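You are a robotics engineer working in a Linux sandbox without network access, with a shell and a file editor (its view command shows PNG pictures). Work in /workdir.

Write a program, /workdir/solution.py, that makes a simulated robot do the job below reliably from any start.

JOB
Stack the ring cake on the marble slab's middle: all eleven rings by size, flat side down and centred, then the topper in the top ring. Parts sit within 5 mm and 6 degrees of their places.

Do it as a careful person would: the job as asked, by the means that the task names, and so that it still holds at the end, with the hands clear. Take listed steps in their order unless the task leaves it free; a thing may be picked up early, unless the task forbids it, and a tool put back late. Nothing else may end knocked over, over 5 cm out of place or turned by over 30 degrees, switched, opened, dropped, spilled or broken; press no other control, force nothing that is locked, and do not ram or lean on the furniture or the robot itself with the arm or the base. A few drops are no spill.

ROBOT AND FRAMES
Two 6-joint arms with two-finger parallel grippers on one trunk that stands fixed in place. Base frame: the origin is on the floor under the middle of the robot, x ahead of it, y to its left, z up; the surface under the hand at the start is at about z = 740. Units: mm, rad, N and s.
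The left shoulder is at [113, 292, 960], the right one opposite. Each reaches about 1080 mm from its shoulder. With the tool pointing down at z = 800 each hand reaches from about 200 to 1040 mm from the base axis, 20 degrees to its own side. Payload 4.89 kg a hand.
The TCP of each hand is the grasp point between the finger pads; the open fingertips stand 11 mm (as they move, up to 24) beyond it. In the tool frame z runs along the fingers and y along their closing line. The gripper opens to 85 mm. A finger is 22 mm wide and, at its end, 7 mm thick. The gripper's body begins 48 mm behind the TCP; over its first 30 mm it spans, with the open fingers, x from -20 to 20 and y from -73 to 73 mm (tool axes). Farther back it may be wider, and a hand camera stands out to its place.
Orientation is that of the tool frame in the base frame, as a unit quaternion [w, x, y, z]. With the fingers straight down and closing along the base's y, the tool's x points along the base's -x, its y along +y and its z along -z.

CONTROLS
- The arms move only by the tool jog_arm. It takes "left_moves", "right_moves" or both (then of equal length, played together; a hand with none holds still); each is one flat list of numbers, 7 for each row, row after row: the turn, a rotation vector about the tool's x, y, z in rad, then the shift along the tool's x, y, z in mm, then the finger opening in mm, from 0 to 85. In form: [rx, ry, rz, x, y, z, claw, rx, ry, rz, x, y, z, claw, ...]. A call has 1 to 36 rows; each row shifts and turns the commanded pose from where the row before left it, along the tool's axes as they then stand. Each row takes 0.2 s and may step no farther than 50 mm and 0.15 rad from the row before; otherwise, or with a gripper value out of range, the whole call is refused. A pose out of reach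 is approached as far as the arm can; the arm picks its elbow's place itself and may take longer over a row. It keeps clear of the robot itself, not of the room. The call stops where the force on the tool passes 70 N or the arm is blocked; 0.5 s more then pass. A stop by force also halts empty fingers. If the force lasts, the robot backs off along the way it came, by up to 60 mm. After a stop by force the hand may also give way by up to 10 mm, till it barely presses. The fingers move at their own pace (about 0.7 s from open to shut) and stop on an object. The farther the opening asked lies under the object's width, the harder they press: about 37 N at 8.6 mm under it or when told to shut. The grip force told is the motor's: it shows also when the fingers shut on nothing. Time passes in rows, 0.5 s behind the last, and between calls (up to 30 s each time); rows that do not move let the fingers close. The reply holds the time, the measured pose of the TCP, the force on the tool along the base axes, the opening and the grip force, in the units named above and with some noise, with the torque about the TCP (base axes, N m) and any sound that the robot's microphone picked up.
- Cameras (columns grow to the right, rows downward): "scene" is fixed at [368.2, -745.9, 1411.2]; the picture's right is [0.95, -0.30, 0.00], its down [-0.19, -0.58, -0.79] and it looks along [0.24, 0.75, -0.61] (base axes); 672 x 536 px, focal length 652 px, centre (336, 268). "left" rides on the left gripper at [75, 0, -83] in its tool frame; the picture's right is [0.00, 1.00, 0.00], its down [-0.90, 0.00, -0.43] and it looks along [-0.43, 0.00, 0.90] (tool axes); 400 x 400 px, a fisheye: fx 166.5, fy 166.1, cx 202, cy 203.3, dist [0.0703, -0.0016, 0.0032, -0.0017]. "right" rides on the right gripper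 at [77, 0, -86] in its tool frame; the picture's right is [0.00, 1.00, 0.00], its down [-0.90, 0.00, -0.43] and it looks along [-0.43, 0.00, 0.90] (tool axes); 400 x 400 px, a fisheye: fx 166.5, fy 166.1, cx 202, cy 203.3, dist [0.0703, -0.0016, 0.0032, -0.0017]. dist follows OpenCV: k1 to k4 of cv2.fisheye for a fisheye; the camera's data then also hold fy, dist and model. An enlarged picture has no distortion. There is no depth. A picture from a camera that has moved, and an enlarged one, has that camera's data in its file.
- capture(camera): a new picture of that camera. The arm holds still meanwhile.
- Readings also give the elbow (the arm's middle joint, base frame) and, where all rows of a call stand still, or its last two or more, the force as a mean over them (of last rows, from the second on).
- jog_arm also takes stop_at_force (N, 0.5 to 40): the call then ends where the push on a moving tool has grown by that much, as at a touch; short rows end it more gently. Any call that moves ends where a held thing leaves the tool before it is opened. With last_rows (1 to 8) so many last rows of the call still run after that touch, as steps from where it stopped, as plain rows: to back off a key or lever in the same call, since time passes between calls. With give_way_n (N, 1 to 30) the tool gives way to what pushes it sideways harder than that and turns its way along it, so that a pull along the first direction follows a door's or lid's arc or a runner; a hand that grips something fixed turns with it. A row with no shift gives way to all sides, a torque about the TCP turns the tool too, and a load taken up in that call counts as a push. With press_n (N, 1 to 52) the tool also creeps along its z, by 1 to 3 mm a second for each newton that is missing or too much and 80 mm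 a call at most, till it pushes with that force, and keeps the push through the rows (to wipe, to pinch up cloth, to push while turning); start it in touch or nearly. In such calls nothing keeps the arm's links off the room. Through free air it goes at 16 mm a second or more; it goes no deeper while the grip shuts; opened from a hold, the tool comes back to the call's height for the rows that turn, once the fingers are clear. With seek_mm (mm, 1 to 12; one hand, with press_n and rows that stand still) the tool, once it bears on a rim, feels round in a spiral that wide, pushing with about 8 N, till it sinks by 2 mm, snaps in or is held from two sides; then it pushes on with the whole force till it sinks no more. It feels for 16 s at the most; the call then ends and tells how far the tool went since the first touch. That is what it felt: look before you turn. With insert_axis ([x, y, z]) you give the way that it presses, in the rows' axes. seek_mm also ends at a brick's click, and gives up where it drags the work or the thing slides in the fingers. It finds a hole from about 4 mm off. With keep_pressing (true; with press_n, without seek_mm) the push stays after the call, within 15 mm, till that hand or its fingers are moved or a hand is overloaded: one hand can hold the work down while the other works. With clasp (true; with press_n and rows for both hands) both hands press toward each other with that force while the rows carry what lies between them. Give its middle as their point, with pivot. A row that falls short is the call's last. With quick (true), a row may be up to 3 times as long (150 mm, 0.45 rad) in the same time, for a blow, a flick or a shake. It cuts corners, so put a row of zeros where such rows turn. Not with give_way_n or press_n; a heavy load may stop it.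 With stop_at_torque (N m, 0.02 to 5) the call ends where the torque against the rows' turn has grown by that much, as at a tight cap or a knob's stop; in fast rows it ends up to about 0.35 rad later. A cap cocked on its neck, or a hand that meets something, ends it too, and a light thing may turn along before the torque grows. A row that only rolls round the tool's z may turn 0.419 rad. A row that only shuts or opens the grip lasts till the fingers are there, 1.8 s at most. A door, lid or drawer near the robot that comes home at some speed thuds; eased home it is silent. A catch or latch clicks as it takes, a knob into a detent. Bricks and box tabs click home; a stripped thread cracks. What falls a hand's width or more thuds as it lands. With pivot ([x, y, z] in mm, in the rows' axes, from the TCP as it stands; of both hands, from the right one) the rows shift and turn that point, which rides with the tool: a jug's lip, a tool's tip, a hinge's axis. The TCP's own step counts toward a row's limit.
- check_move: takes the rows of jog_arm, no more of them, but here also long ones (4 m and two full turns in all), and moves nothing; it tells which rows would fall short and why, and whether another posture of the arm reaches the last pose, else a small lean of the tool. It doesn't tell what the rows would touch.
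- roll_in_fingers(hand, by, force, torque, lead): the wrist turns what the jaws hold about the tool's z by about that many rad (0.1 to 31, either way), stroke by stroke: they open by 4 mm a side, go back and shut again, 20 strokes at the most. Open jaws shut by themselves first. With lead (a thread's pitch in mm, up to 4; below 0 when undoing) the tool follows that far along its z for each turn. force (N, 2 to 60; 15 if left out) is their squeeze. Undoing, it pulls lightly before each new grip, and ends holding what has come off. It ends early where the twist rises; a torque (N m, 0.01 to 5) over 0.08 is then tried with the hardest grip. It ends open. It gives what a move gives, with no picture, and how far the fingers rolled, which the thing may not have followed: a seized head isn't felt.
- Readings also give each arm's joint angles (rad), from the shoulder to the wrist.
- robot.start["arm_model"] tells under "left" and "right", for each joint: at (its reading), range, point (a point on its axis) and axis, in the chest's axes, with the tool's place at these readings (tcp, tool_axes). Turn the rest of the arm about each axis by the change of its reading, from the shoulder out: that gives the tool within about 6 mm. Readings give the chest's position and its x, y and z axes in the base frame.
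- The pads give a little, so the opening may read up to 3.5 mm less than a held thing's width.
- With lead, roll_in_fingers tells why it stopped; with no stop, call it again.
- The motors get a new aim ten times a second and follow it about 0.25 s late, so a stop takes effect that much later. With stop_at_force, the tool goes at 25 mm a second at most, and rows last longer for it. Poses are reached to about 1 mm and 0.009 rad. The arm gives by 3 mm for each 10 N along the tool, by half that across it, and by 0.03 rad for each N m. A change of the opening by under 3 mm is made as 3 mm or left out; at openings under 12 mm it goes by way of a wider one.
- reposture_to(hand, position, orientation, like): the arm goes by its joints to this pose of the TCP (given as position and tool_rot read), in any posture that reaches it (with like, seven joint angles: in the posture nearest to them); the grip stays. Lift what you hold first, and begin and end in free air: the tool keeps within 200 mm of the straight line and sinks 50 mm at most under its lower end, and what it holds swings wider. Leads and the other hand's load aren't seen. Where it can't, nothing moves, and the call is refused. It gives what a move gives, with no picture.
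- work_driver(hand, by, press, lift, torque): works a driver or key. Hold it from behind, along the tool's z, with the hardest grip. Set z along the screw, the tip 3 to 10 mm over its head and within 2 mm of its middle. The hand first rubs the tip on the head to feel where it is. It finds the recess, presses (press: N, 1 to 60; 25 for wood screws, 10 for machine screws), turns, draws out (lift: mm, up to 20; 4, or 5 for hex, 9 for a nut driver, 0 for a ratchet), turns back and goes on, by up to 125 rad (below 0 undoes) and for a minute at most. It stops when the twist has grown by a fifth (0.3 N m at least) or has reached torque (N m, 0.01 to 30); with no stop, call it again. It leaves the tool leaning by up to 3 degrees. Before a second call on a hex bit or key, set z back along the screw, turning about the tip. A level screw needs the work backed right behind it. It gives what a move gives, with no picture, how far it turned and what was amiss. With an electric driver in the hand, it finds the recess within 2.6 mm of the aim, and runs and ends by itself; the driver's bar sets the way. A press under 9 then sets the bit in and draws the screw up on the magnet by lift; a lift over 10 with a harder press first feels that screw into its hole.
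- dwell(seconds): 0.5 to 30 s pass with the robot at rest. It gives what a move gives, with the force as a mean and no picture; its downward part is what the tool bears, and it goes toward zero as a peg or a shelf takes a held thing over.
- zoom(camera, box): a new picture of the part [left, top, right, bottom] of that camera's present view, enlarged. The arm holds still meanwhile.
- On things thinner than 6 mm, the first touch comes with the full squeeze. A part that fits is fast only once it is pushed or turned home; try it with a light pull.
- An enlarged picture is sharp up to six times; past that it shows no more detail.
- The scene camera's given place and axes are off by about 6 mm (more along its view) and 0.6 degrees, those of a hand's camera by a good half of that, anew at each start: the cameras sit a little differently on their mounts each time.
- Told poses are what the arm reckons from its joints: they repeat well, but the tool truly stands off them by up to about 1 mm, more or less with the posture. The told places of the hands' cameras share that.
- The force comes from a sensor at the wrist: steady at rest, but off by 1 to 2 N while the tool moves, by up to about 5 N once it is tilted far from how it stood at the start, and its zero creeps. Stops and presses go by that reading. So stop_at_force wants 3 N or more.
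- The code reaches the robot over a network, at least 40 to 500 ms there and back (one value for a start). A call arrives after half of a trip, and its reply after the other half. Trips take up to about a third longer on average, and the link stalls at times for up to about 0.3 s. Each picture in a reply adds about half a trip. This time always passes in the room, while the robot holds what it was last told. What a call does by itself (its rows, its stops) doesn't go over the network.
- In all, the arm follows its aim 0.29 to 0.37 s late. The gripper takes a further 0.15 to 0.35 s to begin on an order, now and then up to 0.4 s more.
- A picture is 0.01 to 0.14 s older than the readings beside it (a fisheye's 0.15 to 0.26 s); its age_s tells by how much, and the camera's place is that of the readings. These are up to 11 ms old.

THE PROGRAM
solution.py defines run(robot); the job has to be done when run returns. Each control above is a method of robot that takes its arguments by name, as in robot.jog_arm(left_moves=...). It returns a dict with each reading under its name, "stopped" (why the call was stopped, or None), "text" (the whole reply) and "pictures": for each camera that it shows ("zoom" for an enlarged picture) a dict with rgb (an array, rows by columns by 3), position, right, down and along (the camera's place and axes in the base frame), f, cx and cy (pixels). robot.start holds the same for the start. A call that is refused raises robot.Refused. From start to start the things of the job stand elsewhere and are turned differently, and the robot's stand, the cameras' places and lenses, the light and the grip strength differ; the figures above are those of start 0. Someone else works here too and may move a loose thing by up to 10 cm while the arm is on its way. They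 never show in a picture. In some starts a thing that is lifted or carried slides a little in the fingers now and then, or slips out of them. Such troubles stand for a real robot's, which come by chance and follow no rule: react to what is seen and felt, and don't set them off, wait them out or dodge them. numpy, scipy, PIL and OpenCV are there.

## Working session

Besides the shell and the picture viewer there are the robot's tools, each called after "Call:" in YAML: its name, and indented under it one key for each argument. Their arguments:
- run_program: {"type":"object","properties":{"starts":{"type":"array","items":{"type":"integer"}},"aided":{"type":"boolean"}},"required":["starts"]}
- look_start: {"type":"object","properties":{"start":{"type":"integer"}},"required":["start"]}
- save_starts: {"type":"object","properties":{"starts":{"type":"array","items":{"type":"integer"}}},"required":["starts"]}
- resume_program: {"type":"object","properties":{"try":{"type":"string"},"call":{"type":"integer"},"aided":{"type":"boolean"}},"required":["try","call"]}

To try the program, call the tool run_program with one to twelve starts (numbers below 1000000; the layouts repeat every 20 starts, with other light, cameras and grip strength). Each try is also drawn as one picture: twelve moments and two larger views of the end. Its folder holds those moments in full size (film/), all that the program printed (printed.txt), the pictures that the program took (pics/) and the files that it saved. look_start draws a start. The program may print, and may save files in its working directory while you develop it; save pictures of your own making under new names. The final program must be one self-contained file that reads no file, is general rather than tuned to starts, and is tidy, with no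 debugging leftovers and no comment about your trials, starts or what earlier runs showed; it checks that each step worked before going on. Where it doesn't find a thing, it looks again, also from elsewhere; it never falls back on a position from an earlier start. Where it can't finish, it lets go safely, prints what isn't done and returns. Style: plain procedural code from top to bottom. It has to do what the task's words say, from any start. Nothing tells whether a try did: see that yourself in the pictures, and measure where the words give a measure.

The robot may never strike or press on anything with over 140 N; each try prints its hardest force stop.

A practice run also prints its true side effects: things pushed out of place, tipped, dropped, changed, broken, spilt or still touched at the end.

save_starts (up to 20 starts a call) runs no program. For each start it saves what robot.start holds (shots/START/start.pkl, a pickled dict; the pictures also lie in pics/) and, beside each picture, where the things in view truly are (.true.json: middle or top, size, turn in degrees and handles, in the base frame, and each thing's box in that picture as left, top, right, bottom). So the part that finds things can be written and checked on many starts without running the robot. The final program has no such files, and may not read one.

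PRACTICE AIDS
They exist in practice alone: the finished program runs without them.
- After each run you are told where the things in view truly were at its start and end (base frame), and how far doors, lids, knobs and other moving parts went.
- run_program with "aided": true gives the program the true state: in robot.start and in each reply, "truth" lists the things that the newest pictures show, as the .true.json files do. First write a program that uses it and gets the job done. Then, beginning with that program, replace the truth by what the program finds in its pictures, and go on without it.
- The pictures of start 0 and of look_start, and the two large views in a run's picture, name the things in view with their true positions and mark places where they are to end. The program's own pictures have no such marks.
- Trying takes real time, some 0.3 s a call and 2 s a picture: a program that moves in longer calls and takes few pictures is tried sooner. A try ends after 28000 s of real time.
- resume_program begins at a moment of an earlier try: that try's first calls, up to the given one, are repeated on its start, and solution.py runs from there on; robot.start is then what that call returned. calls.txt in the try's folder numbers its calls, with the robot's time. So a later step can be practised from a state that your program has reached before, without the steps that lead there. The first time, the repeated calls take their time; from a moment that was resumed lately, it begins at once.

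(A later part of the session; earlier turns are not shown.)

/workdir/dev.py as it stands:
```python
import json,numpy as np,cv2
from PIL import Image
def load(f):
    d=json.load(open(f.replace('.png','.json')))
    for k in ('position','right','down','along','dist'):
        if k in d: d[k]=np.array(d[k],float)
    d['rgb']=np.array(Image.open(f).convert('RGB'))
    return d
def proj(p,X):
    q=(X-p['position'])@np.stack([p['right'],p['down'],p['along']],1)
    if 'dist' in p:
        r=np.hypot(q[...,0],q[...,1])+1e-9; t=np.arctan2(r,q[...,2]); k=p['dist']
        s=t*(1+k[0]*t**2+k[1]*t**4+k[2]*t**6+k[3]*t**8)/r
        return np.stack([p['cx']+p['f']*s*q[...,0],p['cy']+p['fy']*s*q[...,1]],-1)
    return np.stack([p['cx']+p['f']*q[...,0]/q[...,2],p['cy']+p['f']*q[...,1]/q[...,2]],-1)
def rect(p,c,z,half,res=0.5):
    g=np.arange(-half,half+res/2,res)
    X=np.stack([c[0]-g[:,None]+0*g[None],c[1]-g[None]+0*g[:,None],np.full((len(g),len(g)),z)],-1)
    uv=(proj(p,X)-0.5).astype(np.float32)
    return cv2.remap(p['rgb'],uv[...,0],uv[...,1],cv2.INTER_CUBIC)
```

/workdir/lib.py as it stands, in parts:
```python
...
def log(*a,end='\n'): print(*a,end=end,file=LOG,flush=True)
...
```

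View /workdir/pics/a.png

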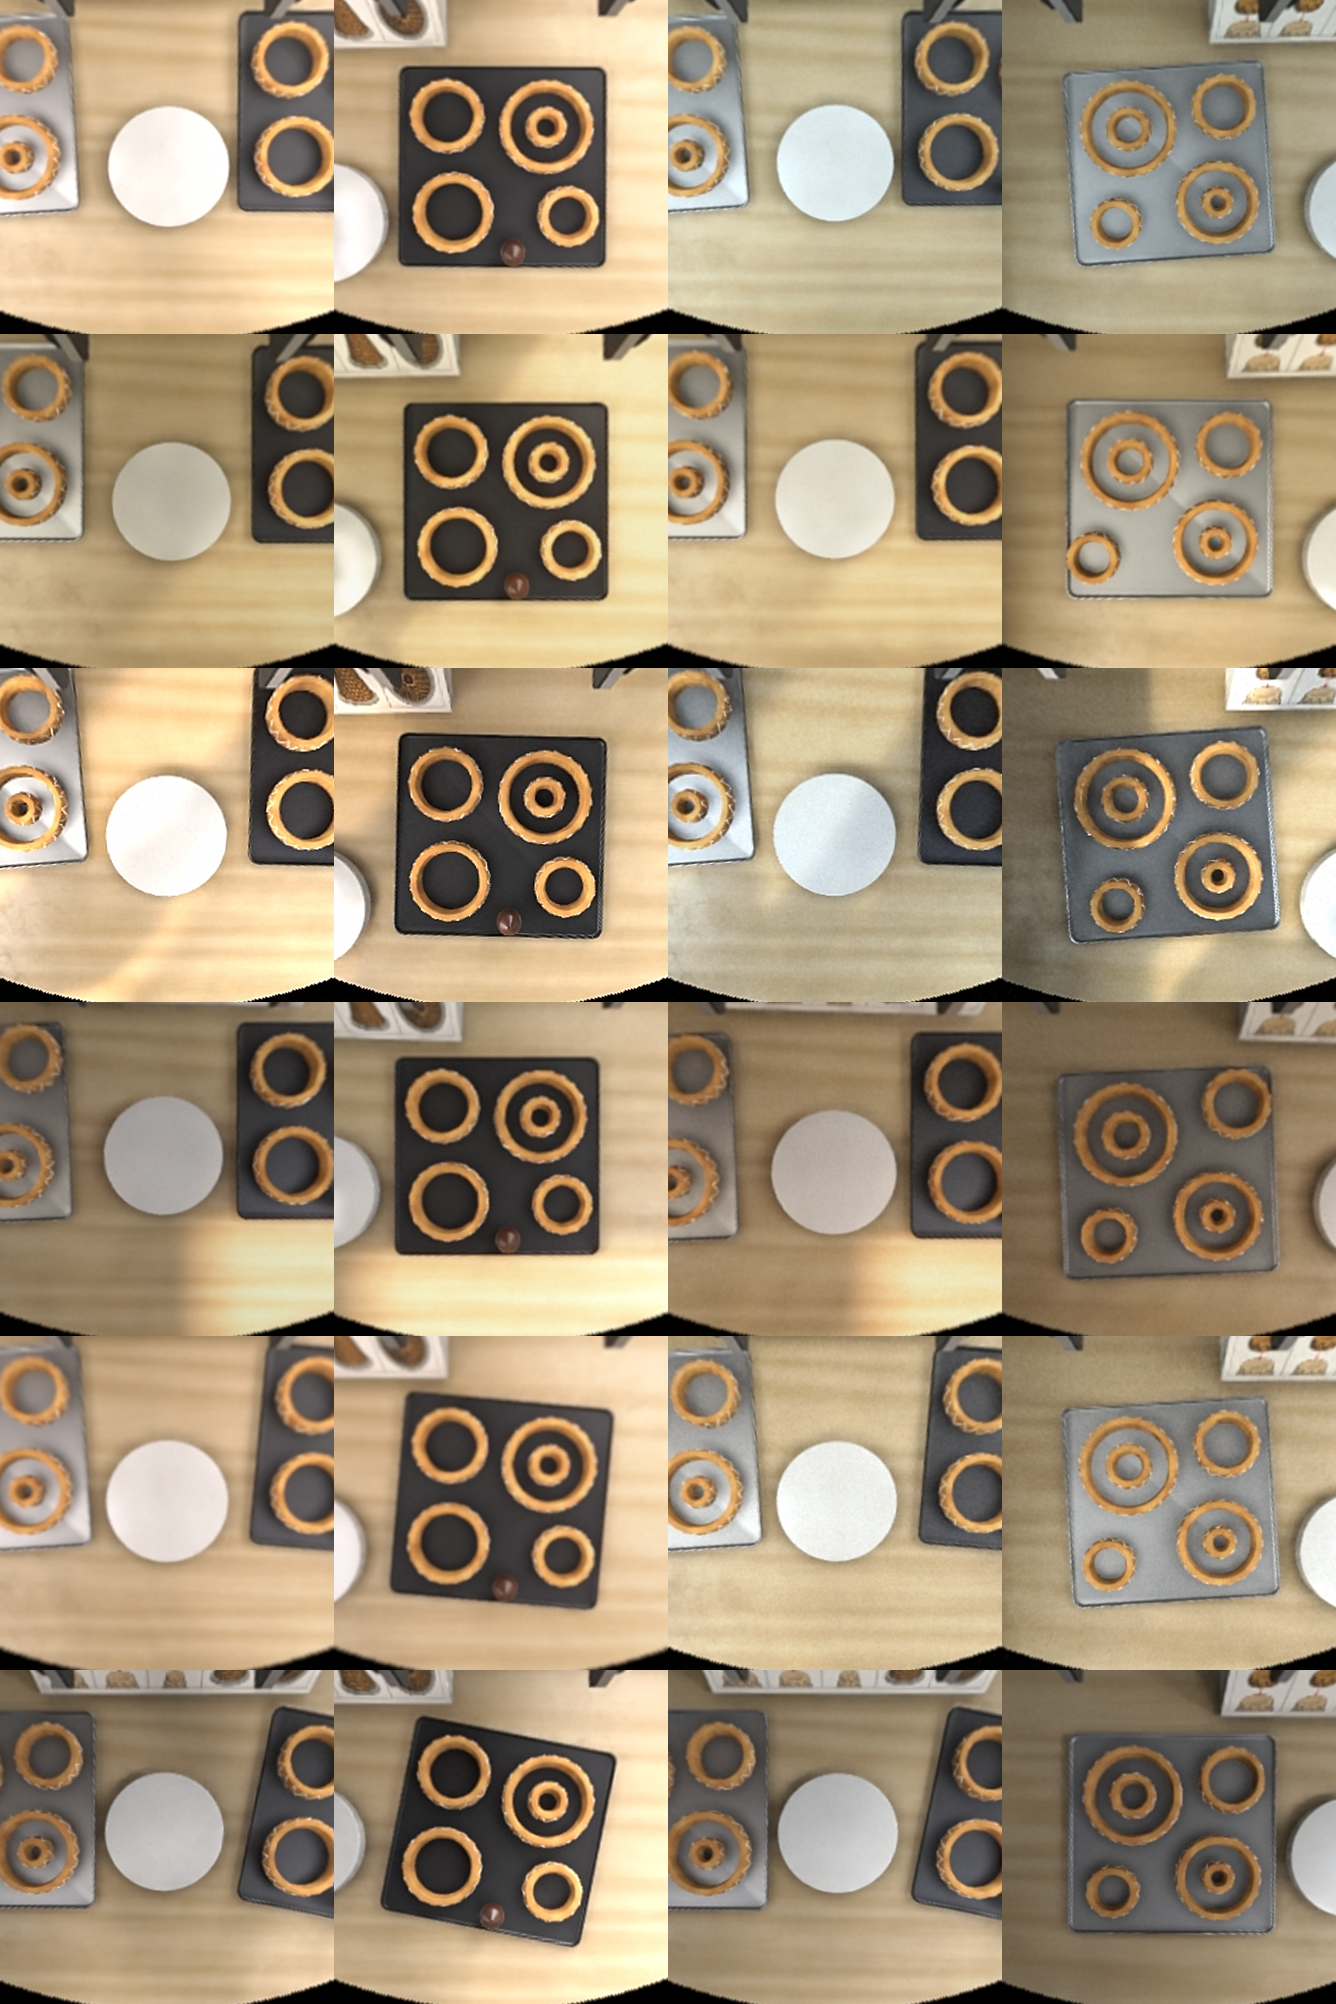

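```bash
cd /workdir; cat > t5.py <<'E'
import pickle,json,glob,numpy as np
for s in (0,4,8,10,12,19):
    V,T=pickle.load(open(f'runs/017_start{s}/views.pkl','rb'))
    T0={}
    for f in glob.glob(f'shots/{s}/pics/*.true.json'):
        for t in json.load(open(f))['things']:
            T0[int(t['size'][0]) if t['name']=='cake ring' else t['name'].split()[0]]=t
    for k in T0:
        if k in T:
            d=np.array(T[k]['centre'])-T0[k]['centre']
            if np.abs(d).max()>1: print(s,k,d,T[k]['tilt'],T[k]['foot_top_z'])
# layout in sheet frame
for s in range(20):
    T0={}
    for f in glob.glob(f'shots/{s}/pics/*.true.json'):
        for t in json.load(open(f))['things']:
            T0[int(t['size'][0]) if t['name']=='cake ring' else t['name'].split()[0]]=t
    o=''
    for sh,ks in (('grey',(150,130,100,80)),('black',(140,120,110,90,'chocolate'))):
        if sh not in T0: continue
        t=T0[sh]; y=np.radians(t['yaw']+90)
        R=np.array([[np.cos(y),np.sin(y)],[-np.sin(y),np.cos(y)]])
        o+=f" | {sh} {t['centre'][:2]} {t['yaw']+90:.0f}:"
        for k in ks:
            if k in T0: o+=' %s'%str(k)[:4]+str(tuple(int(v) for v in np.round(R@(np.array(T0[k]['centre'][:2])-t['centre'][:2])))).replace(' ','')
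    if s<8: print(s,T0['marble']['centre'][:2],o)
E
python3 t5.py; ls runs/017_start4; grep -i -E "side|moved|someone" runs/017_start4/*.txt | head
```

```text
0 [552.0, 62.0]  | grey [626.0, 369.0] 4: 150(58,59) 130(-66,-71) 100(82,-91) 80(-87,90) | black [638.0, -205.0] 0: 140(60,-66) 120(-70,74) 110(76,84) 90(-75,-100) choc(-125,-16)
1 [626.0, 20.0]  | grey [688.0, 315.0] 0: 150(58,60) 130(-66,-70) 100(82,-90) 80(-88,90) | black [688.0, -255.0] 0: 140(60,-66) 120(-70,74) 110(76,84) 90(-75,-100) choc(-125,-16)
2 [599.0, -29.0]  | grey [684.0, 258.0] 0: 150(58,61) 130(-65,-70) 100(83,-89) 80(-87,108) | black [688.0, -305.0] 0: 140(60,-66) 120(-70,74) 110(76,84) 90(-75,-100) choc(-125,-16)
3 [622.0, 24.0]  | grey [681.0, 329.0] 3: 150(58,60) 130(-66,-71) 100(82,-90) 80(-88,90) | black [692.0, -263.0] -1: 140(59,-66) 120(-69,75) 110(77,83) 90(-76,-99) choc(-126,-14)
4 [549.0, 81.0]  | grey [642.0, 379.0] 0: 150(58,60) 130(-66,-70) 100(81,-90) 80(-90,116) | black [638.0, -205.0] 0: 140(60,-66) 120(-70,74) 110(76,84) 90(-75,-100) choc(-125,-16)
5 [592.0, -10.0]  | grey [688.0, 265.0] 0: 150(58,60) 130(-66,-70) 100(82,-90) 80(-88,90) | black [686.0, -307.0] -2: 140(59,-66) 120(-70,75) 110(76,84) 90(-76,-100) choc(-126,-15)
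6 [751.0, -24.0]  | grey [786.0, 281.0] -2: 150(57,60) 130(-66,-70) 100(101,-100) 80(-112,95) | black [788.0, -305.0] 0: 140(60,-66) 120(-70,74) 110(76,84) 90(-75,-100) choc(-125,-16)
7 [546.0, -78.0]  | grey [639.0, 228.0] 1: 150(57,61) 130(-66,-70) 100(82,-89) 80(-88,90) | black [638.0, -355.0] 0: 140(60,-66) 120(-70,74) 110(76,84) 90(-75,-100) choc(-125,-16)
calls.txt
film
film.png
log.txt
pics
printed.txt
solution.py
views.pkl
```

```bash
cd /workdir; cat > t5.py <<'E'
import pickle,json,glob,numpy as np
for s in range(20):
    T0={}
    for f in glob.glob(f'shots/{s}/pics/*.true.json'):
        for t in json.load(open(f))['things']:
            T0[int(round(t['size'][0],-1)) if t['name']=='cake ring' else t['name'].split()[0]]=t
    o=''
    for sh,ks in (('grey',(150,130,100,80)),('black',(140,120,110,90,'chocolate'))):
        if sh not in T0: continue
        t=T0[sh]; y=np.radians(t['yaw']+90)
        R=np.array([[np.cos(y),np.sin(y)],[-np.sin(y),np.cos(y)]])
        for k in ks:
            if k in T0:
                q=R@(np.array(T0[k]['centre'][:2])-t['centre'][:2]); m=(np.array([155,160])-np.abs(q)).min()-T0[k]['size'][0]/2
                if m<15 and k!='chocolate' or T0[k]['tilt'] or T0[k]['foot_top_z'][0]!=744: o+=f" {k}: margin {m:.0f} tilt {T0[k]['tilt']} z {T0[k]['foot_top_z']}"
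    R=[(k,t) for k,t in T0.items() if isinstance(k,int) and k>=80 or k=='chocolate']
    g=sorted((round(float(np.linalg.norm(np.subtract(a['centre'][:2],b['centre'][:2]))-a['size'][0]/2-b['size'][0]/2)),str(i),str(j)) for n,(i,a) in enumerate(R) for j,b in R[:n])
    print(s,o,g[:3])
E
python3 t5.py
```

```text
0  [(24, '90', '140'), (26, '110', '140'), (27, '100', '150')]
1  [(24, '90', '140'), (26, '110', '140'), (27, '100', '150')]
2  80: margin 12 tilt 0 z [744.0, 760.0] [(24, '90', '140'), (26, '110', '140'), (27, '100', '150')]
3  [(24, '90', '140'), (25, '110', '140'), (27, '100', '150')]
4  80: margin 4 tilt 0 z [744.0, 760.0] [(24, '90', '140'), (26, '110', '140'), (27, '100', '150')]
5  [(24, '90', '140'), (26, '110', '140'), (27, '100', '150')]
6  100: margin 4 tilt 0 z [744.0, 760.0] 80: margin 3 tilt 0 z [744.0, 760.0] [(24, '90', '140'), (26, '110', '140'), (27, 'chocolate', '120')]
7  [(24, '90', '140'), (26, '110', '140'), (27, 'chocolate', '120')]
8  90: margin 14 tilt 0 z [744.0, 760.0] [(24, '90', '140'), (25, '110', '140'), (26, '100', '150')]
9  [(24, '90', '140'), (25, '110', '140'), (27, '100', '150')]
10  100: margin 7 tilt 0 z [744.0, 760.0] [(24, '90', '140'), (26, '110', '140'), (27, 'chocolate', '120')]
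11  [(24, '90', '140'), (26, '110', '140'), (27, '100', '150')]
12  [(24, '90', '140'), (26, '110', '140'), (27, '100', '150')]
13  [(24, '90', '140'), (26, '110', '140'), (27, '100', '150')]
14  100: margin 2 tilt 0 z [744.0, 760.0] 80: margin 3 tilt 0 z [744.0, 760.0] [(24, '90', '140'), (26, '110', '140'), (27, 'chocolate', '120')]
15  [(24, '90', '140'), (26, '110', '140'), (27, '100', '150')]
16  [(24, '90', '140'), (26, '110', '140'), (27, '100', '150')]
17  [(24, '90', '140'), (26, '110', '140'), (27, '100', '150')]
18  [(24, '90', '140'), (26, '100', '150'), (26, '110', '140')]
19  [(24, '90', '140'), (26, '110', '140'), (27, '100', '150')]
```

```bash
cd /workdir; cat > t6.py <<'E'
import pickle,numpy as np,cv2
from dev import *
ims=[]
for s in (0,4,8,10,12,19):
    V,T=pickle.load(open(f'runs/017_start{s}/views.pkl','rb'))
    v=[v for v in V if v['tag']=='ringchocolate'][0]; p=v['pic']
    for k in ('position','right','down','along'): p[k]=np.array(p[k],float)
    im=rect(p,T['chocolate']['centre'],762,70,0.5); f=cv2.GaussianBlur(im.astype(np.float32),(0,0),1); R,G,B=f[...,0],f[...,1],f[...,2]; S=f.sum(2)+30
    g=lambda a:np.repeat(np.clip(a*255,0,255).astype(np.uint8)[...,None],3,2)
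    ims.append(np.vstack([im,g((R-B)/S*2+.2),g((R-G)/S*4+.2),g((R-2*G+B)/S*4+.4)]))
cv2.imwrite('pics/a.png',np.hstack(ims)[...,::-1])
E
python3 t6.py
```

```text
(no output)
```

View /workdir/pics/a.png

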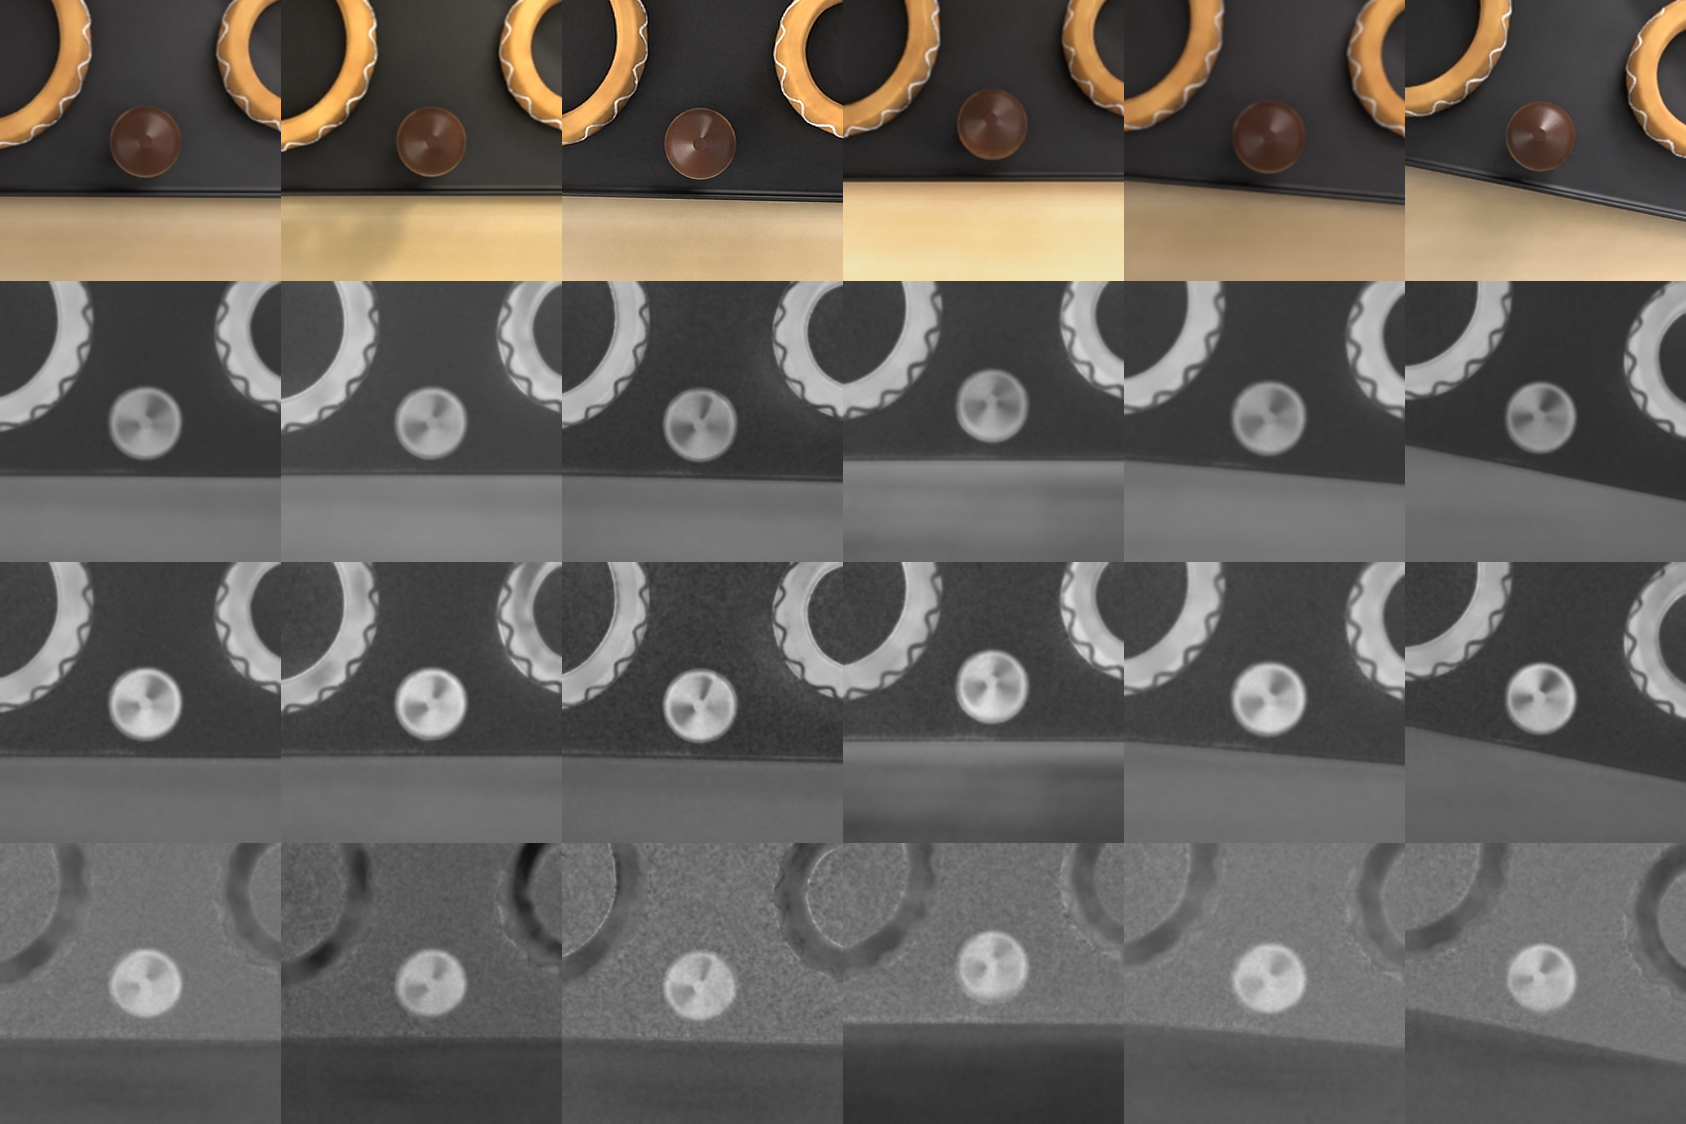

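```bash
cd /workdir; mkdir -p src; cat > src/a_head.py <<'E'
"""Stack the ring cake on the middle of the marble slab, then set the topper in the top ring."""
import cv2
import numpy as np
from scipy.optimize import least_squares
from scipy.spatial.transform import Rotation

# Sizes and heights in mm. A ring is named by its outer diameter.
RINGS = (150, 140, 130, 120, 110, 100, 90, 80, 70, 60, 50)
TOPPER = 36
WALL = 16.0
RING_HEIGHT = 16.0
PEG = 12.0
SHEET_FLOOR = 744.0
SLAB_TOP = 758.0
SLAB_RADIUS = 90.0

# An outline is (heights, radii, side): side is 1 for an outer face and -1 for a hole.
SLAB_OUTLINE = (np.array([-16.0, -1.0]), np.array([SLAB_RADIUS, SLAB_RADIUS]), 1)

SIDE = {"left": 1.0, "right": -1.0}
UP = np.array([0.0, 0.0, 1.0])
LEVEL = np.eye(3)
CAMERA_IN_TOOL = np.array([76.0, 0.0, -85.0])
PIXEL_BELOW_CAMERA = (202, 129)

readings = {}  # the newest value of each reading
aims = {}      # per hand: the commanded position, axes and opening
mounts = {}    # per hand: shift and turn of its camera against the told mount
slabs = {}     # per hand: the middle of the slab's top as that arm reckons it
stacked = []   # the parts that sit on the slab, from the bottom up

E
cat > src/b_move.py <<'E'

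# ---------------------------------------------------------------- moving

def turn(vector):
    return Rotation.from_rotvec(vector).as_matrix()


def pointing_down(yaw=0.0):
    return turn(yaw * UP) @ np.diag([-1.0, 1.0, -1.0])


def measured_pose(hand):
    w, x, y, z = readings[hand + "_tool_rot"]
    position = np.array(readings[hand + "_position"], float)
    return position, Rotation.from_quat([x, y, z, w]).as_matrix()


def tip_reach(opening):
    """How far the fingertips stand beyond the TCP at this opening."""
    return float(np.interp(opening, [0, 16, 30, 40, 50, 60, 70, 85],
                           [24.2, 24.1, 23.3, 22.2, 20.7, 18.6, 16.0, 10.6]))


def leg(position=None, axes=None, opening=None, step=40.0):
    """One straight piece of a move; what is left out stays as it is."""
    return position, axes, opening, step


def pause(rows):
    return [leg()] * rows


def move(robot, hand, legs, **options):
    """Run the legs in as few calls as possible. Returns why the arm stopped, or None."""
    position, axes, opening = aims[hand]
    rows = []
    for goal, goal_axes, goal_opening, step in legs:
        goal = position if goal is None else np.array(goal, float)
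        goal_axes = axes if goal_axes is None else goal_axes
        opening = opening if goal_opening is None else goal_opening
        spin = Rotation.from_matrix(axes.T @ goal_axes).as_rotvec()
        count = int(np.ceil(max(1, np.linalg.norm(goal - position) / step - 1e-6,
                                np.linalg.norm(spin) / 0.14)))
        for _ in range(count):
            shift = axes.T @ (goal - position) / count
            rows.append([float(v) for v in (*(spin / count), *shift, opening)])
            axes = axes @ turn(spin / count)
        position, axes = goal, goal_axes
    for first in range(0, len(rows), 36):
        batch = rows[first:first + 36]
        readings.update(robot.jog_arm(**{hand + "_moves": sum(batch, [])}, **options))
        if readings["stopped"]:
            aims[hand] = (*measured_pose(hand), batch[-1][6])
            return readings["stopped"]
    aims[hand] = (position, axes, opening)
    if np.linalg.norm(measured_pose(hand)[0] - position) > 5:
        aims[hand] = (*measured_pose(hand), opening)
        return "the pose was not reached"
    return None


def stack_top():
    return SLAB_TOP + RING_HEIGHT * len(stacked) + (15 if TOPPER in stacked else 0)


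def way_to(hand, goal, axes, opening=None):
    """Legs that take an empty hand to the goal over the top of the stack."""
    start = aims[hand][0]
    height = max(stack_top() + 70, min(start[2], goal[2]))
    return [leg([*start[:2], max(start[2], height)]),
            leg([*goal[:2], max(goal[2], height)], axes, opening),
            leg(goal)]


def park(robot, hand):
    goal = np.array([450, SIDE[hand] * 380, max(1000, stack_top() + 70)])
    if np.linalg.norm(aims[hand][0] - goal) > 50:
        move(robot, hand, way_to(hand, goal, pointing_down()))


def make_room(robot, hand):
    park(robot, "left" if hand == "right" else "right")


def touch_down(robot, hand, depth):
    """Lower the fingertips slowly. Returns the height at which they touched, or None."""
    position, _, opening = aims[hand]
    if not move(robot, hand, [leg(position - depth * UP, step=2)], stop_at_force=4):
        return None
    return aims[hand][0][2] - tip_reach(opening)

E
cat > src/c_see.py <<'E'

# ---------------------------------------------------------------- seeing

def view_of(picture, hand):
    """A picture with the colour measures that tell cake and chocolate from the rest."""
    view = dict(picture, hand=hand)
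    rgb = cv2.GaussianBlur(np.asarray(picture["rgb"], np.float32), (0, 0), 0.7)
    red, green, blue = cv2.split(rgb)
    total = red + green + blue + 30
    view["warm"] = (red - blue) / total
    view["pale"] = -view["warm"]
    view["cocoa"] = 2 * (red - 2 * green + blue) / total
    view["light"] = np.log(total)
    return view


def snap(robot, hand, half=None):
    """A view from the hand's camera: the whole fisheye, or enlarged around the point below."""
    if half is None:
        return view_of(robot.capture(camera=hand)["pictures"][hand], hand)
    u, v = PIXEL_BELOW_CAMERA
    reply = robot.zoom(camera=hand, box=[u - half, v - half, u + half, v + half])
    return view_of(reply["pictures"]["zoom"], hand)


def look_down(robot, hand, spot, height, half=None, yaw=0.0):
    """Bring the camera to this height straight over a spot and take a view."""
    axes = pointing_down(yaw)
    goal = np.array([*spot[:2], height]) - axes @ CAMERA_IN_TOOL
    move(robot, hand, way_to(hand, goal, axes, 85) + pause(3))
    return snap(robot, hand, half)


def camera_pose(view, mount=None):
    mount = mounts[view["hand"]] if mount is None else mount
    axes = np.stack([view["right"], view["down"], view["along"]], 1)
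    return np.asarray(view["position"], float) + axes @ mount[:3], axes @ turn(mount[3:])


def sample(view, measure, points):
    """A colour measure at points given in the camera's frame; NaN outside the picture."""
    x, y, z = np.moveaxis(points, -1, 0)
    if view.get("dist") is not None:
        radius = np.hypot(x, y) + 1e-9
        angle = np.arctan2(radius, z)
        bent = angle * np.polyval([*view["dist"][::-1], 1], angle ** 2)
        scale = np.where(angle < 1.3, bent / radius, 1e3)
    else:
        scale = 1 / np.maximum(z, 1e-3)
    u = view["cx"] - 0.5 + view["f"] * scale * x
    v = view["cy"] - 0.5 + (view.get("fy") or view["f"]) * scale * y
    return cv2.remap(view[measure], u.astype(np.float32), v.astype(np.float32),
                     cv2.INTER_LINEAR, borderValue=float("nan"))


def circles(view, measure, height, rims, least_step):
    """The best places, as (score, x, y), for concentric rims (radius, side) at this height.

    The score is the share of the rims across which the measure falls toward their side.
    """
    cell = 1.5
    eye, axes = camera_pose(view)
    steps = np.arange(-200, 201) * cell
    x, y = np.meshgrid(eye[0] + steps, eye[1] + steps)
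    plan = sample(view, measure, (np.dstack([x, y, np.full_like(x, height)]) - eye) @ axes)
    plan = cv2.GaussianBlur(plan, (0, 0), 1.0)
    slope = np.nan_to_num(np.gradient(plan)[::-1])
    slope /= np.maximum(np.hypot(*slope), least_step / 5)
    span = int(max(radius for radius, _ in rims) / cell) + 4
    offset = np.array(np.meshgrid(*[np.arange(-span, span + 1) * cell] * 2))
    distance = np.hypot(*offset) + 1e-6
    kernel = np.zeros_like(offset)
    for radius, side in rims:
        band = np.exp(-0.5 * ((distance - radius) / 1.2) ** 2)
        kernel -= side * band / band.sum() * offset / distance / len(rims)
    score = sum(cv2.filter2D(s.astype(np.float32), -1, k.astype(np.float32),
                             borderType=cv2.BORDER_CONSTANT) for s, k in zip(slope, kernel))
    found = []
    for _ in range(3):
        best = np.unravel_index(score.argmax(), score.shape)
        found.append((float(score[best]), x[best], y[best]))
        score[np.hypot(x - x[best], y - y[best]) < 20] = -1
    return found


def outlines(size):
    """The outlines of a part, with heights counted from its foot."""
    if size == TOPPER:
        return [(np.array([13.0, 18.0, 24.0]), np.array([17.0, 18.0, 16.5]), 1)]
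    heights, inset = np.array([0.0, 6.0, 12.0, 16.0]), np.array([0.0, 0.4, 1.5, 3.5])
    return [(heights, size / 2 - inset, 1), (heights, size / 2 - WALL + inset, -1)]


def candidates(view, size):
    if size == TOPPER:
        return circles(view, "cocoa", SHEET_FLOOR + 18, [(TOPPER / 2, 1)], 0.1)
    rims = [(size / 2, 1), (size / 2 - WALL, -1)]
    return circles(view, "warm", SHEET_FLOOR + 8, rims, 0.1)


def trace(view, measure, origin, frame, outline, reach, least_step, mount=None):
    """Rays, in the camera's frame, to the strongest edge near an outline on each of 120 spokes."""
    eye, axes = camera_pose(view, mount)
    local_eye = np.linalg.solve(frame, eye - origin)
    angles = np.arange(120) * 2 * np.pi / 120
    spokes = np.stack([np.cos(angles), np.sin(angles), 0 * angles], 1)
    heights, radii, side = outline
    gain = local_eye[2] / (local_eye[2] - heights)
    centres = local_eye[:2] * (1 - gain[:, None])
    along = spokes[:, :2] @ centres.T
    cuts = along + np.sqrt(np.maximum(along ** 2 - (centres ** 2).sum(1) + (radii * gain) ** 2, 0))
    expected = side * np.max(side * cuts, 1)

    def rays_at(offsets):
        points = spokes[:, None] * (expected[:, None] + side * offsets)[..., None]
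        return (points @ frame.T + origin - eye) @ axes

    pitch, width = 0.25, 6
    offsets = np.arange(-reach - 1.5, reach + 1.6, pitch)
    sums = np.pad(np.cumsum(sample(view, measure, rays_at(offsets)), 1), ((0, 0), (1, 0)))
    drop = (2 * sums[:, width:-width] - sums[:, :-2 * width] - sums[:, 2 * width:]) / width
    in_view = np.isfinite(drop).all(1)
    drop = np.nan_to_num(drop)
    best = drop.argmax(1)
    inside = (best > 0) & (best < drop.shape[1] - 1)
    best = np.clip(best, 1, drop.shape[1] - 2)
    before, peak, after = (drop[np.arange(120), best + k] for k in (-1, 0, 1))
    fine = np.clip(0.5 * (before - after) / np.minimum(before - 2 * peak + after, -1e-9), -1, 1)
    rays = rays_at((offsets[0] + (best + fine + width - 0.5) * pitch)[:, None])[:, 0]
    return rays[in_view & inside & (peak > least_step)]


def misses(view, rays, origin, frame, outline, mount=None):
    """By how many mm each ray passes clear of an outline."""
    eye, axes = camera_pose(view, mount)
    to_local = np.linalg.inv(frame)
    eye, rays = to_local @ (eye - origin), rays @ (to_local @ axes).T
    heights, radii, side = outline
    run_out = (heights - eye[2]) / rays[:, 2:]
    distance = np.hypot(eye[0] + run_out * rays[:, :1], eye[1] + run_out * rays[:, 1:2])
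    return np.min(side * (distance - radii), 1)


def fit(views, measure, shape, guess, slack, reaches, least_step):
    """Fit shape(values) -> (origin, frame, outlines, mount) to the edges in the views.

    Each value may stray from its guess by about its slack. Returns the values and the share of
    the outlines that the edges bear out.
    """
    guess, slack = np.array(guess, float), np.array(slack, float)
    values = guess

    def errors(trial):
        origin, frame, lines, mount = shape(trial)
        return np.concatenate([misses(view, rays, origin, frame, lines[k], mount)
                               for view, k, rays in edges] + [(trial - guess) / slack])

    for reach in reaches:
        origin, frame, lines, mount = shape(values)
        edges = [(view, k, trace(view, measure, origin, frame, line, reach, least_step, mount))
                 for view in views for k, line in enumerate(lines)]
        values = least_squares(errors, values, loss="cauchy", f_scale=max(0.6, reach / 6),
                               x_scale=slack, max_nfev=40).x
    return values, np.sum(np.abs(errors(values)[:-len(guess)]) < 1.5) / (120 * len(edges))


def fit_slab(view, guess, reaches=(8, 3, 2.5)):
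    def shape(values):
        return np.array([*values, guess[2]]), LEVEL, [SLAB_OUTLINE], None
    values, share = fit([view], "pale", shape, guess[:2], [30, 30], reaches, 0.015)
    return np.array([*values, guess[2]]), share


def fit_part(view, size, guess, reaches=(7, 3, 2)):
    """The foot of a part that lies flat, how much wider it looks, and the share seen."""
    def shape(values):
        lines = [(h, radii + values[2] / 2, side) for h, radii, side in outlines(size)]
        return np.array([*values[:2], guess[2]]), LEVEL, lines, None
    measure = "cocoa" if size == TOPPER else "warm"
    values, share = fit([view], measure, shape, [*guess[:2], 0], [30, 30, 5], reaches, 0.03)
    return np.array([*values[:2], guess[2]]), values[2], share

E
cat src/a_head.py src/b_move.py src/c_see.py > sv.py
cat > t7.py <<'E'
import pickle,time
from sv import *
np.set_printoptions(precision=1,suppress=True,linewidth=200)
for s in (0,4,8,10,12,19):
    V,T=pickle.load(open(f'runs/017_start{s}/views.pkl','rb'))
    for h in ('right','left'):
        W=[dict(v,view=view_of(v['pic'],h)) for v in V if v['h']==h]
        mounts[h]=np.zeros(6)
        F=[v['view'] for v in W if v['tag']=='fish']
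        c=circles(F[0],'pale',SLAB_TOP,[(90,1)],0.05); tc=np.array(T['marble']['centre'][:2])
        t0=time.time()
        x,sh=fit([v['view'] for v in W if v['tag']=='slab'],'pale',lambda v:(np.array([*v[6:],SLAB_TOP]),LEVEL,[SLAB_OUTLINE],v[:6]),[0]*6+list(c[0][1:]),[8]*3+[.012]*3+[30,30],(25,10,4,2.5),0.015)
        mounts[h]=x[:6]
        print(s,h,'slab',[round(k[0],2) for k in c],np.array(c[0][1:])-tc,x[6:]-tc,round(sh,2),round(time.time()-t0,1))
        o=''
        for d in RINGS+(36,):
            c=candidates(F[1],d); t=np.array(T[d if d!=36 else 'chocolate']['centre'][:2]); e=np.linalg.norm(np.array(c[0][1:])-t)
            o+=f" {d}:{c[0][0]:.2f}"+(f"/{c[1][0]:.2f}(e{e:.0f})" if e<10 else 'x')
        print('    ',o); o=''
        for v in W:
            if v['tag'][:4]=='ring':
                k=v['tag'][4:]; d=36 if k=='chocolate' else int(k); t=np.array(T[d if d!=36 else k]['centre'][:2])
                c,w,sh=fit_part(v['view'],d,[*(t+2),744]); o+=f" {d}:{c[:2]-t} w{w:.1f} s{sh:.2f}"
        print('    ',o)
E
python3 t7.py
```

```text
0 right slab [1.0, 0.38, 0.35] [ 0.6 -2.8] [ 0.5 -1.9] 1.0 0.0
      150:0.48x 140:0.91/0.22(e3) 130:0.84x 120:0.85/0.53(e1) 110:0.86/0.83(e2) 100:0.84x 90:0.79/0.34(e2) 80:0.84x 70:0.45x 60:0.85/0.46(e3) 50:0.87x 36:0.91/0.68(e2)
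      140:[-0.4 -1.8] w0.5 s0.97 110:[-0.2 -1.5] w0.3 s0.89 36:[ 0.1 -2.1] w-1.9 s0.98
0 left slab [0.92, 0.4, 0.36] [5.7 0.8] [0.5 0.4] 1.0 0.0
      150:1.00/0.31(e1) 140:0.76x 130:1.00/0.27(e1) 120:0.78x 110:0.59x 100:1.00/0.37(e2) 90:0.81x 80:1.00/0.60(e2) 70:1.00/0.75(e1) 60:0.75x 50:0.99/0.36(e1) 36:0.44x
      150:[0.6 0.8] w2.0 s0.92 80:[-0.2  0.4] w1.8 s0.92
4 right slab [0.98, 0.4, 0.36] [ 0.2 -4.8] [1.8 0.8] 1.0 0.0
      150:0.31x 140:0.64/0.20(e6) 130:0.80x 120:0.67/0.50(e2) 110:0.80x 100:0.80x 90:0.65/0.40(e9) 80:0.75x 70:0.53x 60:0.50/0.44(e7) 50:0.73x 36:0.95/0.78(e1)
      140:[1.1 0.1] w0.3 s0.92 110:[1.3 0.4] w-0.1 s0.85 36:[2.  0.1] w-1.7 s0.94
4 left slab [1.0, 0.4, 0.36] [ 1.5 -0.6] [-0.  -0.6] 1.0 0.0
      150:1.00/0.31(e1) 140:0.74x 130:1.00/0.27(e1) 120:0.72x 110:0.59x 100:0.99/0.36(e1) 90:0.79x 80:0.99/0.57(e1) 70:1.00/0.70(e1) 60:0.73x 50:0.99/0.36(e2) 36:0.39x
      150:[ 0.8 -1. ] w2.2 s0.92 80:[ 0.5 -0.2] w1.8 s0.90
8 right slab [1.0, 0.39, 0.33] [-2.   0.9] [ 0.4 -1.5] 1.0 0.0
      150:0.52x 140:0.89/0.24(e2) 130:0.85x 120:0.96/0.62(e0) 110:0.94/0.84(e1) 100:0.83x 90:0.84/0.33(e2) 80:0.83x 70:0.48x 60:0.85/0.45(e5) 50:0.89x 36:0.89/0.56(e0)
      140:[-0.3 -1.2] w1.1 s0.99 110:[ 0.3 -0.8] w0.8 s0.98 36:[ 0.5 -0.8] w-1.7 s1.00
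8 left slab [0.99, 0.38, 0.31] [-1.1  0. ] [-0.  -0.2] 1.0 0.0
      150:0.99/0.31(e1) 140:0.78x 130:0.97/0.26(e2) 120:0.82x 110:0.55x 100:0.99/0.37(e1) 90:0.82x 80:0.99/0.57(e2) 70:0.99/0.76(e1) 60:0.78x 50:0.82/0.40(e1) 36:0.47x
      150:[-0.2  1. ] w1.5 s1.00 80:[-0.5 -0.2] w1.5 s0.99
10 right slab [0.99, 0.39, 0.3] [ 7.8 -3.6] [0.9 0.7] 1.0 0.0
      150:0.53x 140:0.89/0.23(e2) 130:0.86x 120:0.86/0.53(e3) 110:0.85x 100:0.84x 90:0.92/0.35(e2) 80:0.85x 70:0.51x 60:0.82/0.47(e2) 50:0.86x 36:0.72/0.47(e1)
      140:[0.7 0.2] w-0.4 s0.88 110:[0.7 0.5] w-0.4 s0.83 36:[ 0.8 -0.2] w-0.3 s0.80
10 left slab [0.92, 0.41, 0.36] [-6.5  1.7] [-0.6 -0.1] 1.0 0.0
      150:0.99/0.25(e2) 140:0.81x 130:0.99/0.24(e0) 120:0.83x 110:0.50x 100:0.98/0.31(e2) 90:0.87x 80:0.99/0.53(e2) 70:0.99/0.82(e2) 60:0.81x 50:0.90/0.35(e2) 36:0.36x
      150:[-0.6 -0.7] w1.4 s0.98 80:[-1.  -0.3] w1.4 s0.96
12 right slab [1.0, 0.42, 0.32] [ 2.5 -1.5] [ 1.  -0.3] 1.0 0.0
      150:0.43x 140:0.85/0.24(e1) 130:0.85x 120:0.83/0.50(e1) 110:0.84/0.83(e3) 100:0.83x 90:0.77/0.35(e2) 80:0.84x 70:0.46x 60:0.77/0.45(e3) 50:0.83x 36:0.90/0.56(e1)
      140:[ 0.9 -1.2] w-0.1 s0.93 110:[ 0.7 -1. ] w-0.2 s0.88 36:[ 1.6 -1.8] w-1.8 s0.98
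12 left slab [1.0, 0.42, 0.36] [ 0.8 -1.2] [-0.6  1.8] 1.0 0.0
      150:1.00/0.31(e3) 140:0.74x 130:1.00/0.26(e3) 120:0.75x 110:0.57x 100:1.00/0.37(e3) 90:0.80x 80:1.00/0.56(e1) 70:1.00/0.73(e1) 60:0.74x 50:0.99/0.37(e1) 36:0.48x
      150:[-1.   1.1] w2.3 s0.94 80:[-1.3  0.9] w1.8 s0.93
19 right slab [0.99, 0.41, 0.4] [2.6 1.9] [0.5 1.5] 1.0 0.0
      150:0.52x 140:0.89/0.22(e2) 130:0.87x 120:0.84/0.52(e2) 110:0.83x 100:0.84x 90:0.81/0.35(e2) 80:0.85x 70:0.52x 60:0.77/0.47(e3) 50:0.85x 36:0.90/0.62(e1)
      140:[0.1 1. ] w-0.1 s0.92 110:[0.  1.1] w-0.3 s0.84 36:[0.1 0.6] w-1.5 s1.00
19 left slab [1.0, 0.41, 0.36] [ 4.7 -5.1] [ 0.2 -0.8] 1.0 0.0
      150:0.99/0.31(e3) 140:0.82x 130:1.00/0.26(e1) 120:0.80x 110:0.55x 100:1.00/0.37(e2) 90:0.84x 80:0.99/0.55(e2) 70:0.99/0.81(e2) 60:0.82x 50:0.97/0.37(e1) 36:0.30x
      150:[-0.  -0.9] w1.5 s0.98 80:[-0.2 -0.6] w1.5 s0.93
```

```bash
cd /workdir; python3 - <<'E'
s=open('src/c_see.py').read()
s=s.replace("    slope /= np.maximum(np.hypot(*slope), least_step / 5)\n","    slope /= np.maximum(cv2.dilate(np.hypot(*slope), np.ones((7, 7))), least_step / 5)\n")
s=s.replace("for _ in range(3):\n        best","for _ in range(4):\n        best")
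open('src/c_see.py','w').write(s)
E
cat src/a_head.py src/b_move.py src/c_see.py > sv.py
cat > t7.py <<'E'
import pickle,time
from sv import *
np.set_printoptions(precision=1,suppress=True,linewidth=200)
for s in (0,4,10,19):
    V,T=pickle.load(open(f'runs/017_start{s}/views.pkl','rb'))
    for h in ('right','left'):
        W=[dict(v,view=view_of(v['pic'],h)) for v in V if v['h']==h]
        mounts[h]=np.zeros(6)
        F=[v['view'] for v in W if v['tag']=='fish']
        c=circles(F[0],'pale',SLAB_TOP,[(90,1)],0.05); tc=np.array(T['marble']['centre'][:2])
        x,sh=fit([v['view'] for v in W if v['tag']=='slab'],'pale',lambda v:(np.array([*v[6:],SLAB_TOP]),LEVEL,[SLAB_OUTLINE],v[:6]),[0]*6+list(c[0][1:]),[8]*3+[.012]*3+[30,30],(25,10,4,2.5),0.015)
        mounts[h]=x[:6]
        print(s,h,'slab',[round(k[0],2) for k in c])
        o=''
        for d in RINGS+(36,):
            o+=f" |{d}"
            for c in candidates(F[1],d):
                if c[0]<0.3: continue
                p,w,sh=fit_part(F[1],d,[*c[1:],744])
                t=np.array(T[d if d!=36 else 'chocolate']['centre'][:2]); e=np.linalg.norm(p[:2]-t)
                if e<10 or (abs(w)<6 and sh>0.3): o+=f" {'OK' if e<10 else 'x'}({c[0]:.2f} w{w:.1f} s{sh:.2f}"+(f" e{e:.1f})" if e<10 else ')')
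        print('    ',o)
E
python3 t7.py
```

```text
0 right slab [0.88, 0.27, 0.26, 0.23]
      |150 |140 OK(0.63 w-4.9 s0.55 e3.2) |130 x(0.67 w5.1 s0.54) x(0.36 w-2.0 s0.42) |120 OK(0.60 w0.8 s0.47 e2.7) x(0.40 w-1.6 s0.38) |110 x(0.66 w4.4 s0.65) OK(0.59 w-5.8 s0.60 e2.0) |100 x(0.69 w4.2 s0.60) x(0.31 w-2.6 s0.35) |90 OK(0.60 w0.9 s0.33 e1.8) |80 x(0.67 w4.7 s0.58) |70 |60 OK(0.61 w1.0 s0.33 e2.1) |50 x(0.69 w3.7 s0.58) |36 OK(0.80 w1.7 s0.30 e2.1)
0 left slab [0.63, 0.3, 0.26, 0.24]
      |150 OK(0.89 w3.1 s0.61 e1.6) |140 |130 OK(0.89 w1.6 s0.77 e0.6) |120 |110 |100 OK(0.88 w0.7 s0.84 e1.1) |90 |80 OK(0.87 w2.6 s0.56 e1.8) |70 OK(0.88 w2.2 s0.64 e1.8) |60 |50 OK(0.83 w-0.9 s0.88 e0.7) |36
4 right slab [0.79, 0.27, 0.27, 0.23]
      |150 |140 OK(0.54 w-6.2 s0.49 e2.4) |130 x(0.70 w3.8 s0.47) |120 OK(0.49 w-6.1 s0.54 e1.5) |110 x(0.68 w3.9 s0.53) OK(0.56 w-6.1 s0.54 e2.7) |100 x(0.68 w3.9 s0.54) |90 OK(0.52 w1.6 s0.29 e4.1) |80 x(0.64 w3.5 s0.50) |70 |60 OK(0.44 w0.5 s0.18 e4.5) |50 x(0.62 w1.7 s0.50) |36 OK(0.82 w1.8 s0.36 e1.1)
4 left slab [0.85, 0.29, 0.27, 0.24]
      |150 OK(0.88 w3.0 s0.66 e0.4) |140 |130 OK(0.87 w2.6 s0.68 e2.6) |120 |110 |100 OK(0.88 w0.4 s0.85 e2.4) |90 |80 OK(0.83 w3.6 s0.53 e1.3) |70 OK(0.87 w1.4 s0.68 e0.5) |60 |50 OK(0.83 w0.2 s0.82 e2.9) |36
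10 right slab [0.83, 0.27, 0.24, 0.23]
      |150 x(0.39 w-1.8 s0.38) |140 OK(0.61 w2.3 s0.37 e5.0) |130 x(0.70 w3.9 s0.57) x(0.42 w-1.6 s0.36) |120 OK(0.64 w0.3 s0.48 e4.0) x(0.43 w-0.7 s0.36) |110 x(0.67 w4.3 s0.68) OK(0.61 w1.2 s0.36 e5.2) |100 x(0.72 w3.0 s0.57) x(0.36 w-2.9 s0.39) |90 OK(0.64 w1.4 s0.40 e3.3) |80 x(0.65 w4.6 s0.61) |70 x(0.39 w-1.6 s0.36) |60 OK(0.59 w1.9 s0.33 e3.7) x(0.34 w-1.0 s0.32) |50 x(0.69 w2.9 s0.56) |36 OK(0.63 w2.2 s0.17 e2.7)
10 left slab [0.59, 0.28, 0.26, 0.23]
      |150 OK(0.84 w0.0 s0.70 e0.6) |140 |130 OK(0.85 w-0.4 s0.84 e2.2) |120 |110 |100 OK(0.81 w-1.3 s0.66 e1.2) |90 |80 OK(0.80 w-1.7 s0.75 e1.8) |70 OK(0.82 w-1.8 s0.71 e1.2) |60 |50 OK(0.64 w-5.2 s0.70 e2.1) |36
19 right slab [0.83, 0.3, 0.29, 0.25]
      |150 x(0.38 w-2.1 s0.41) |140 OK(0.61 w1.6 s0.34 e4.3) |130 x(0.69 w4.3 s0.58) x(0.40 w-1.8 s0.47) |120 OK(0.62 w0.3 s0.50 e4.9) x(0.40 w-1.0 s0.41) |110 x(0.68 w4.2 s0.69) OK(0.56 w1.3 s0.37 e6.1) |100 x(0.70 w3.1 s0.60) |90 OK(0.58 w-5.2 s0.65 e1.1) |80 x(0.65 w4.8 s0.64) |70 x(0.38 w-2.1 s0.40) |60 OK(0.57 w0.3 s0.37 e4.4) |50 x(0.66 w2.6 s0.60) |36 OK(0.78 w-7.3 s0.34 e4.5)
19 left slab [0.9, 0.28, 0.26, 0.23]
      |150 OK(0.84 w0.8 s0.72 e1.3) |140 |130 OK(0.88 w0.2 s0.88 e2.4) |120 |110 |100 OK(0.86 w-0.1 s0.80 e3.5) |90 |80 OK(0.85 w-0.3 s0.84 e1.0) |70 OK(0.83 w-1.9 s0.71 e1.5) |60 |50 OK(0.75 w-3.5 s0.80 e2.1) |36
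```

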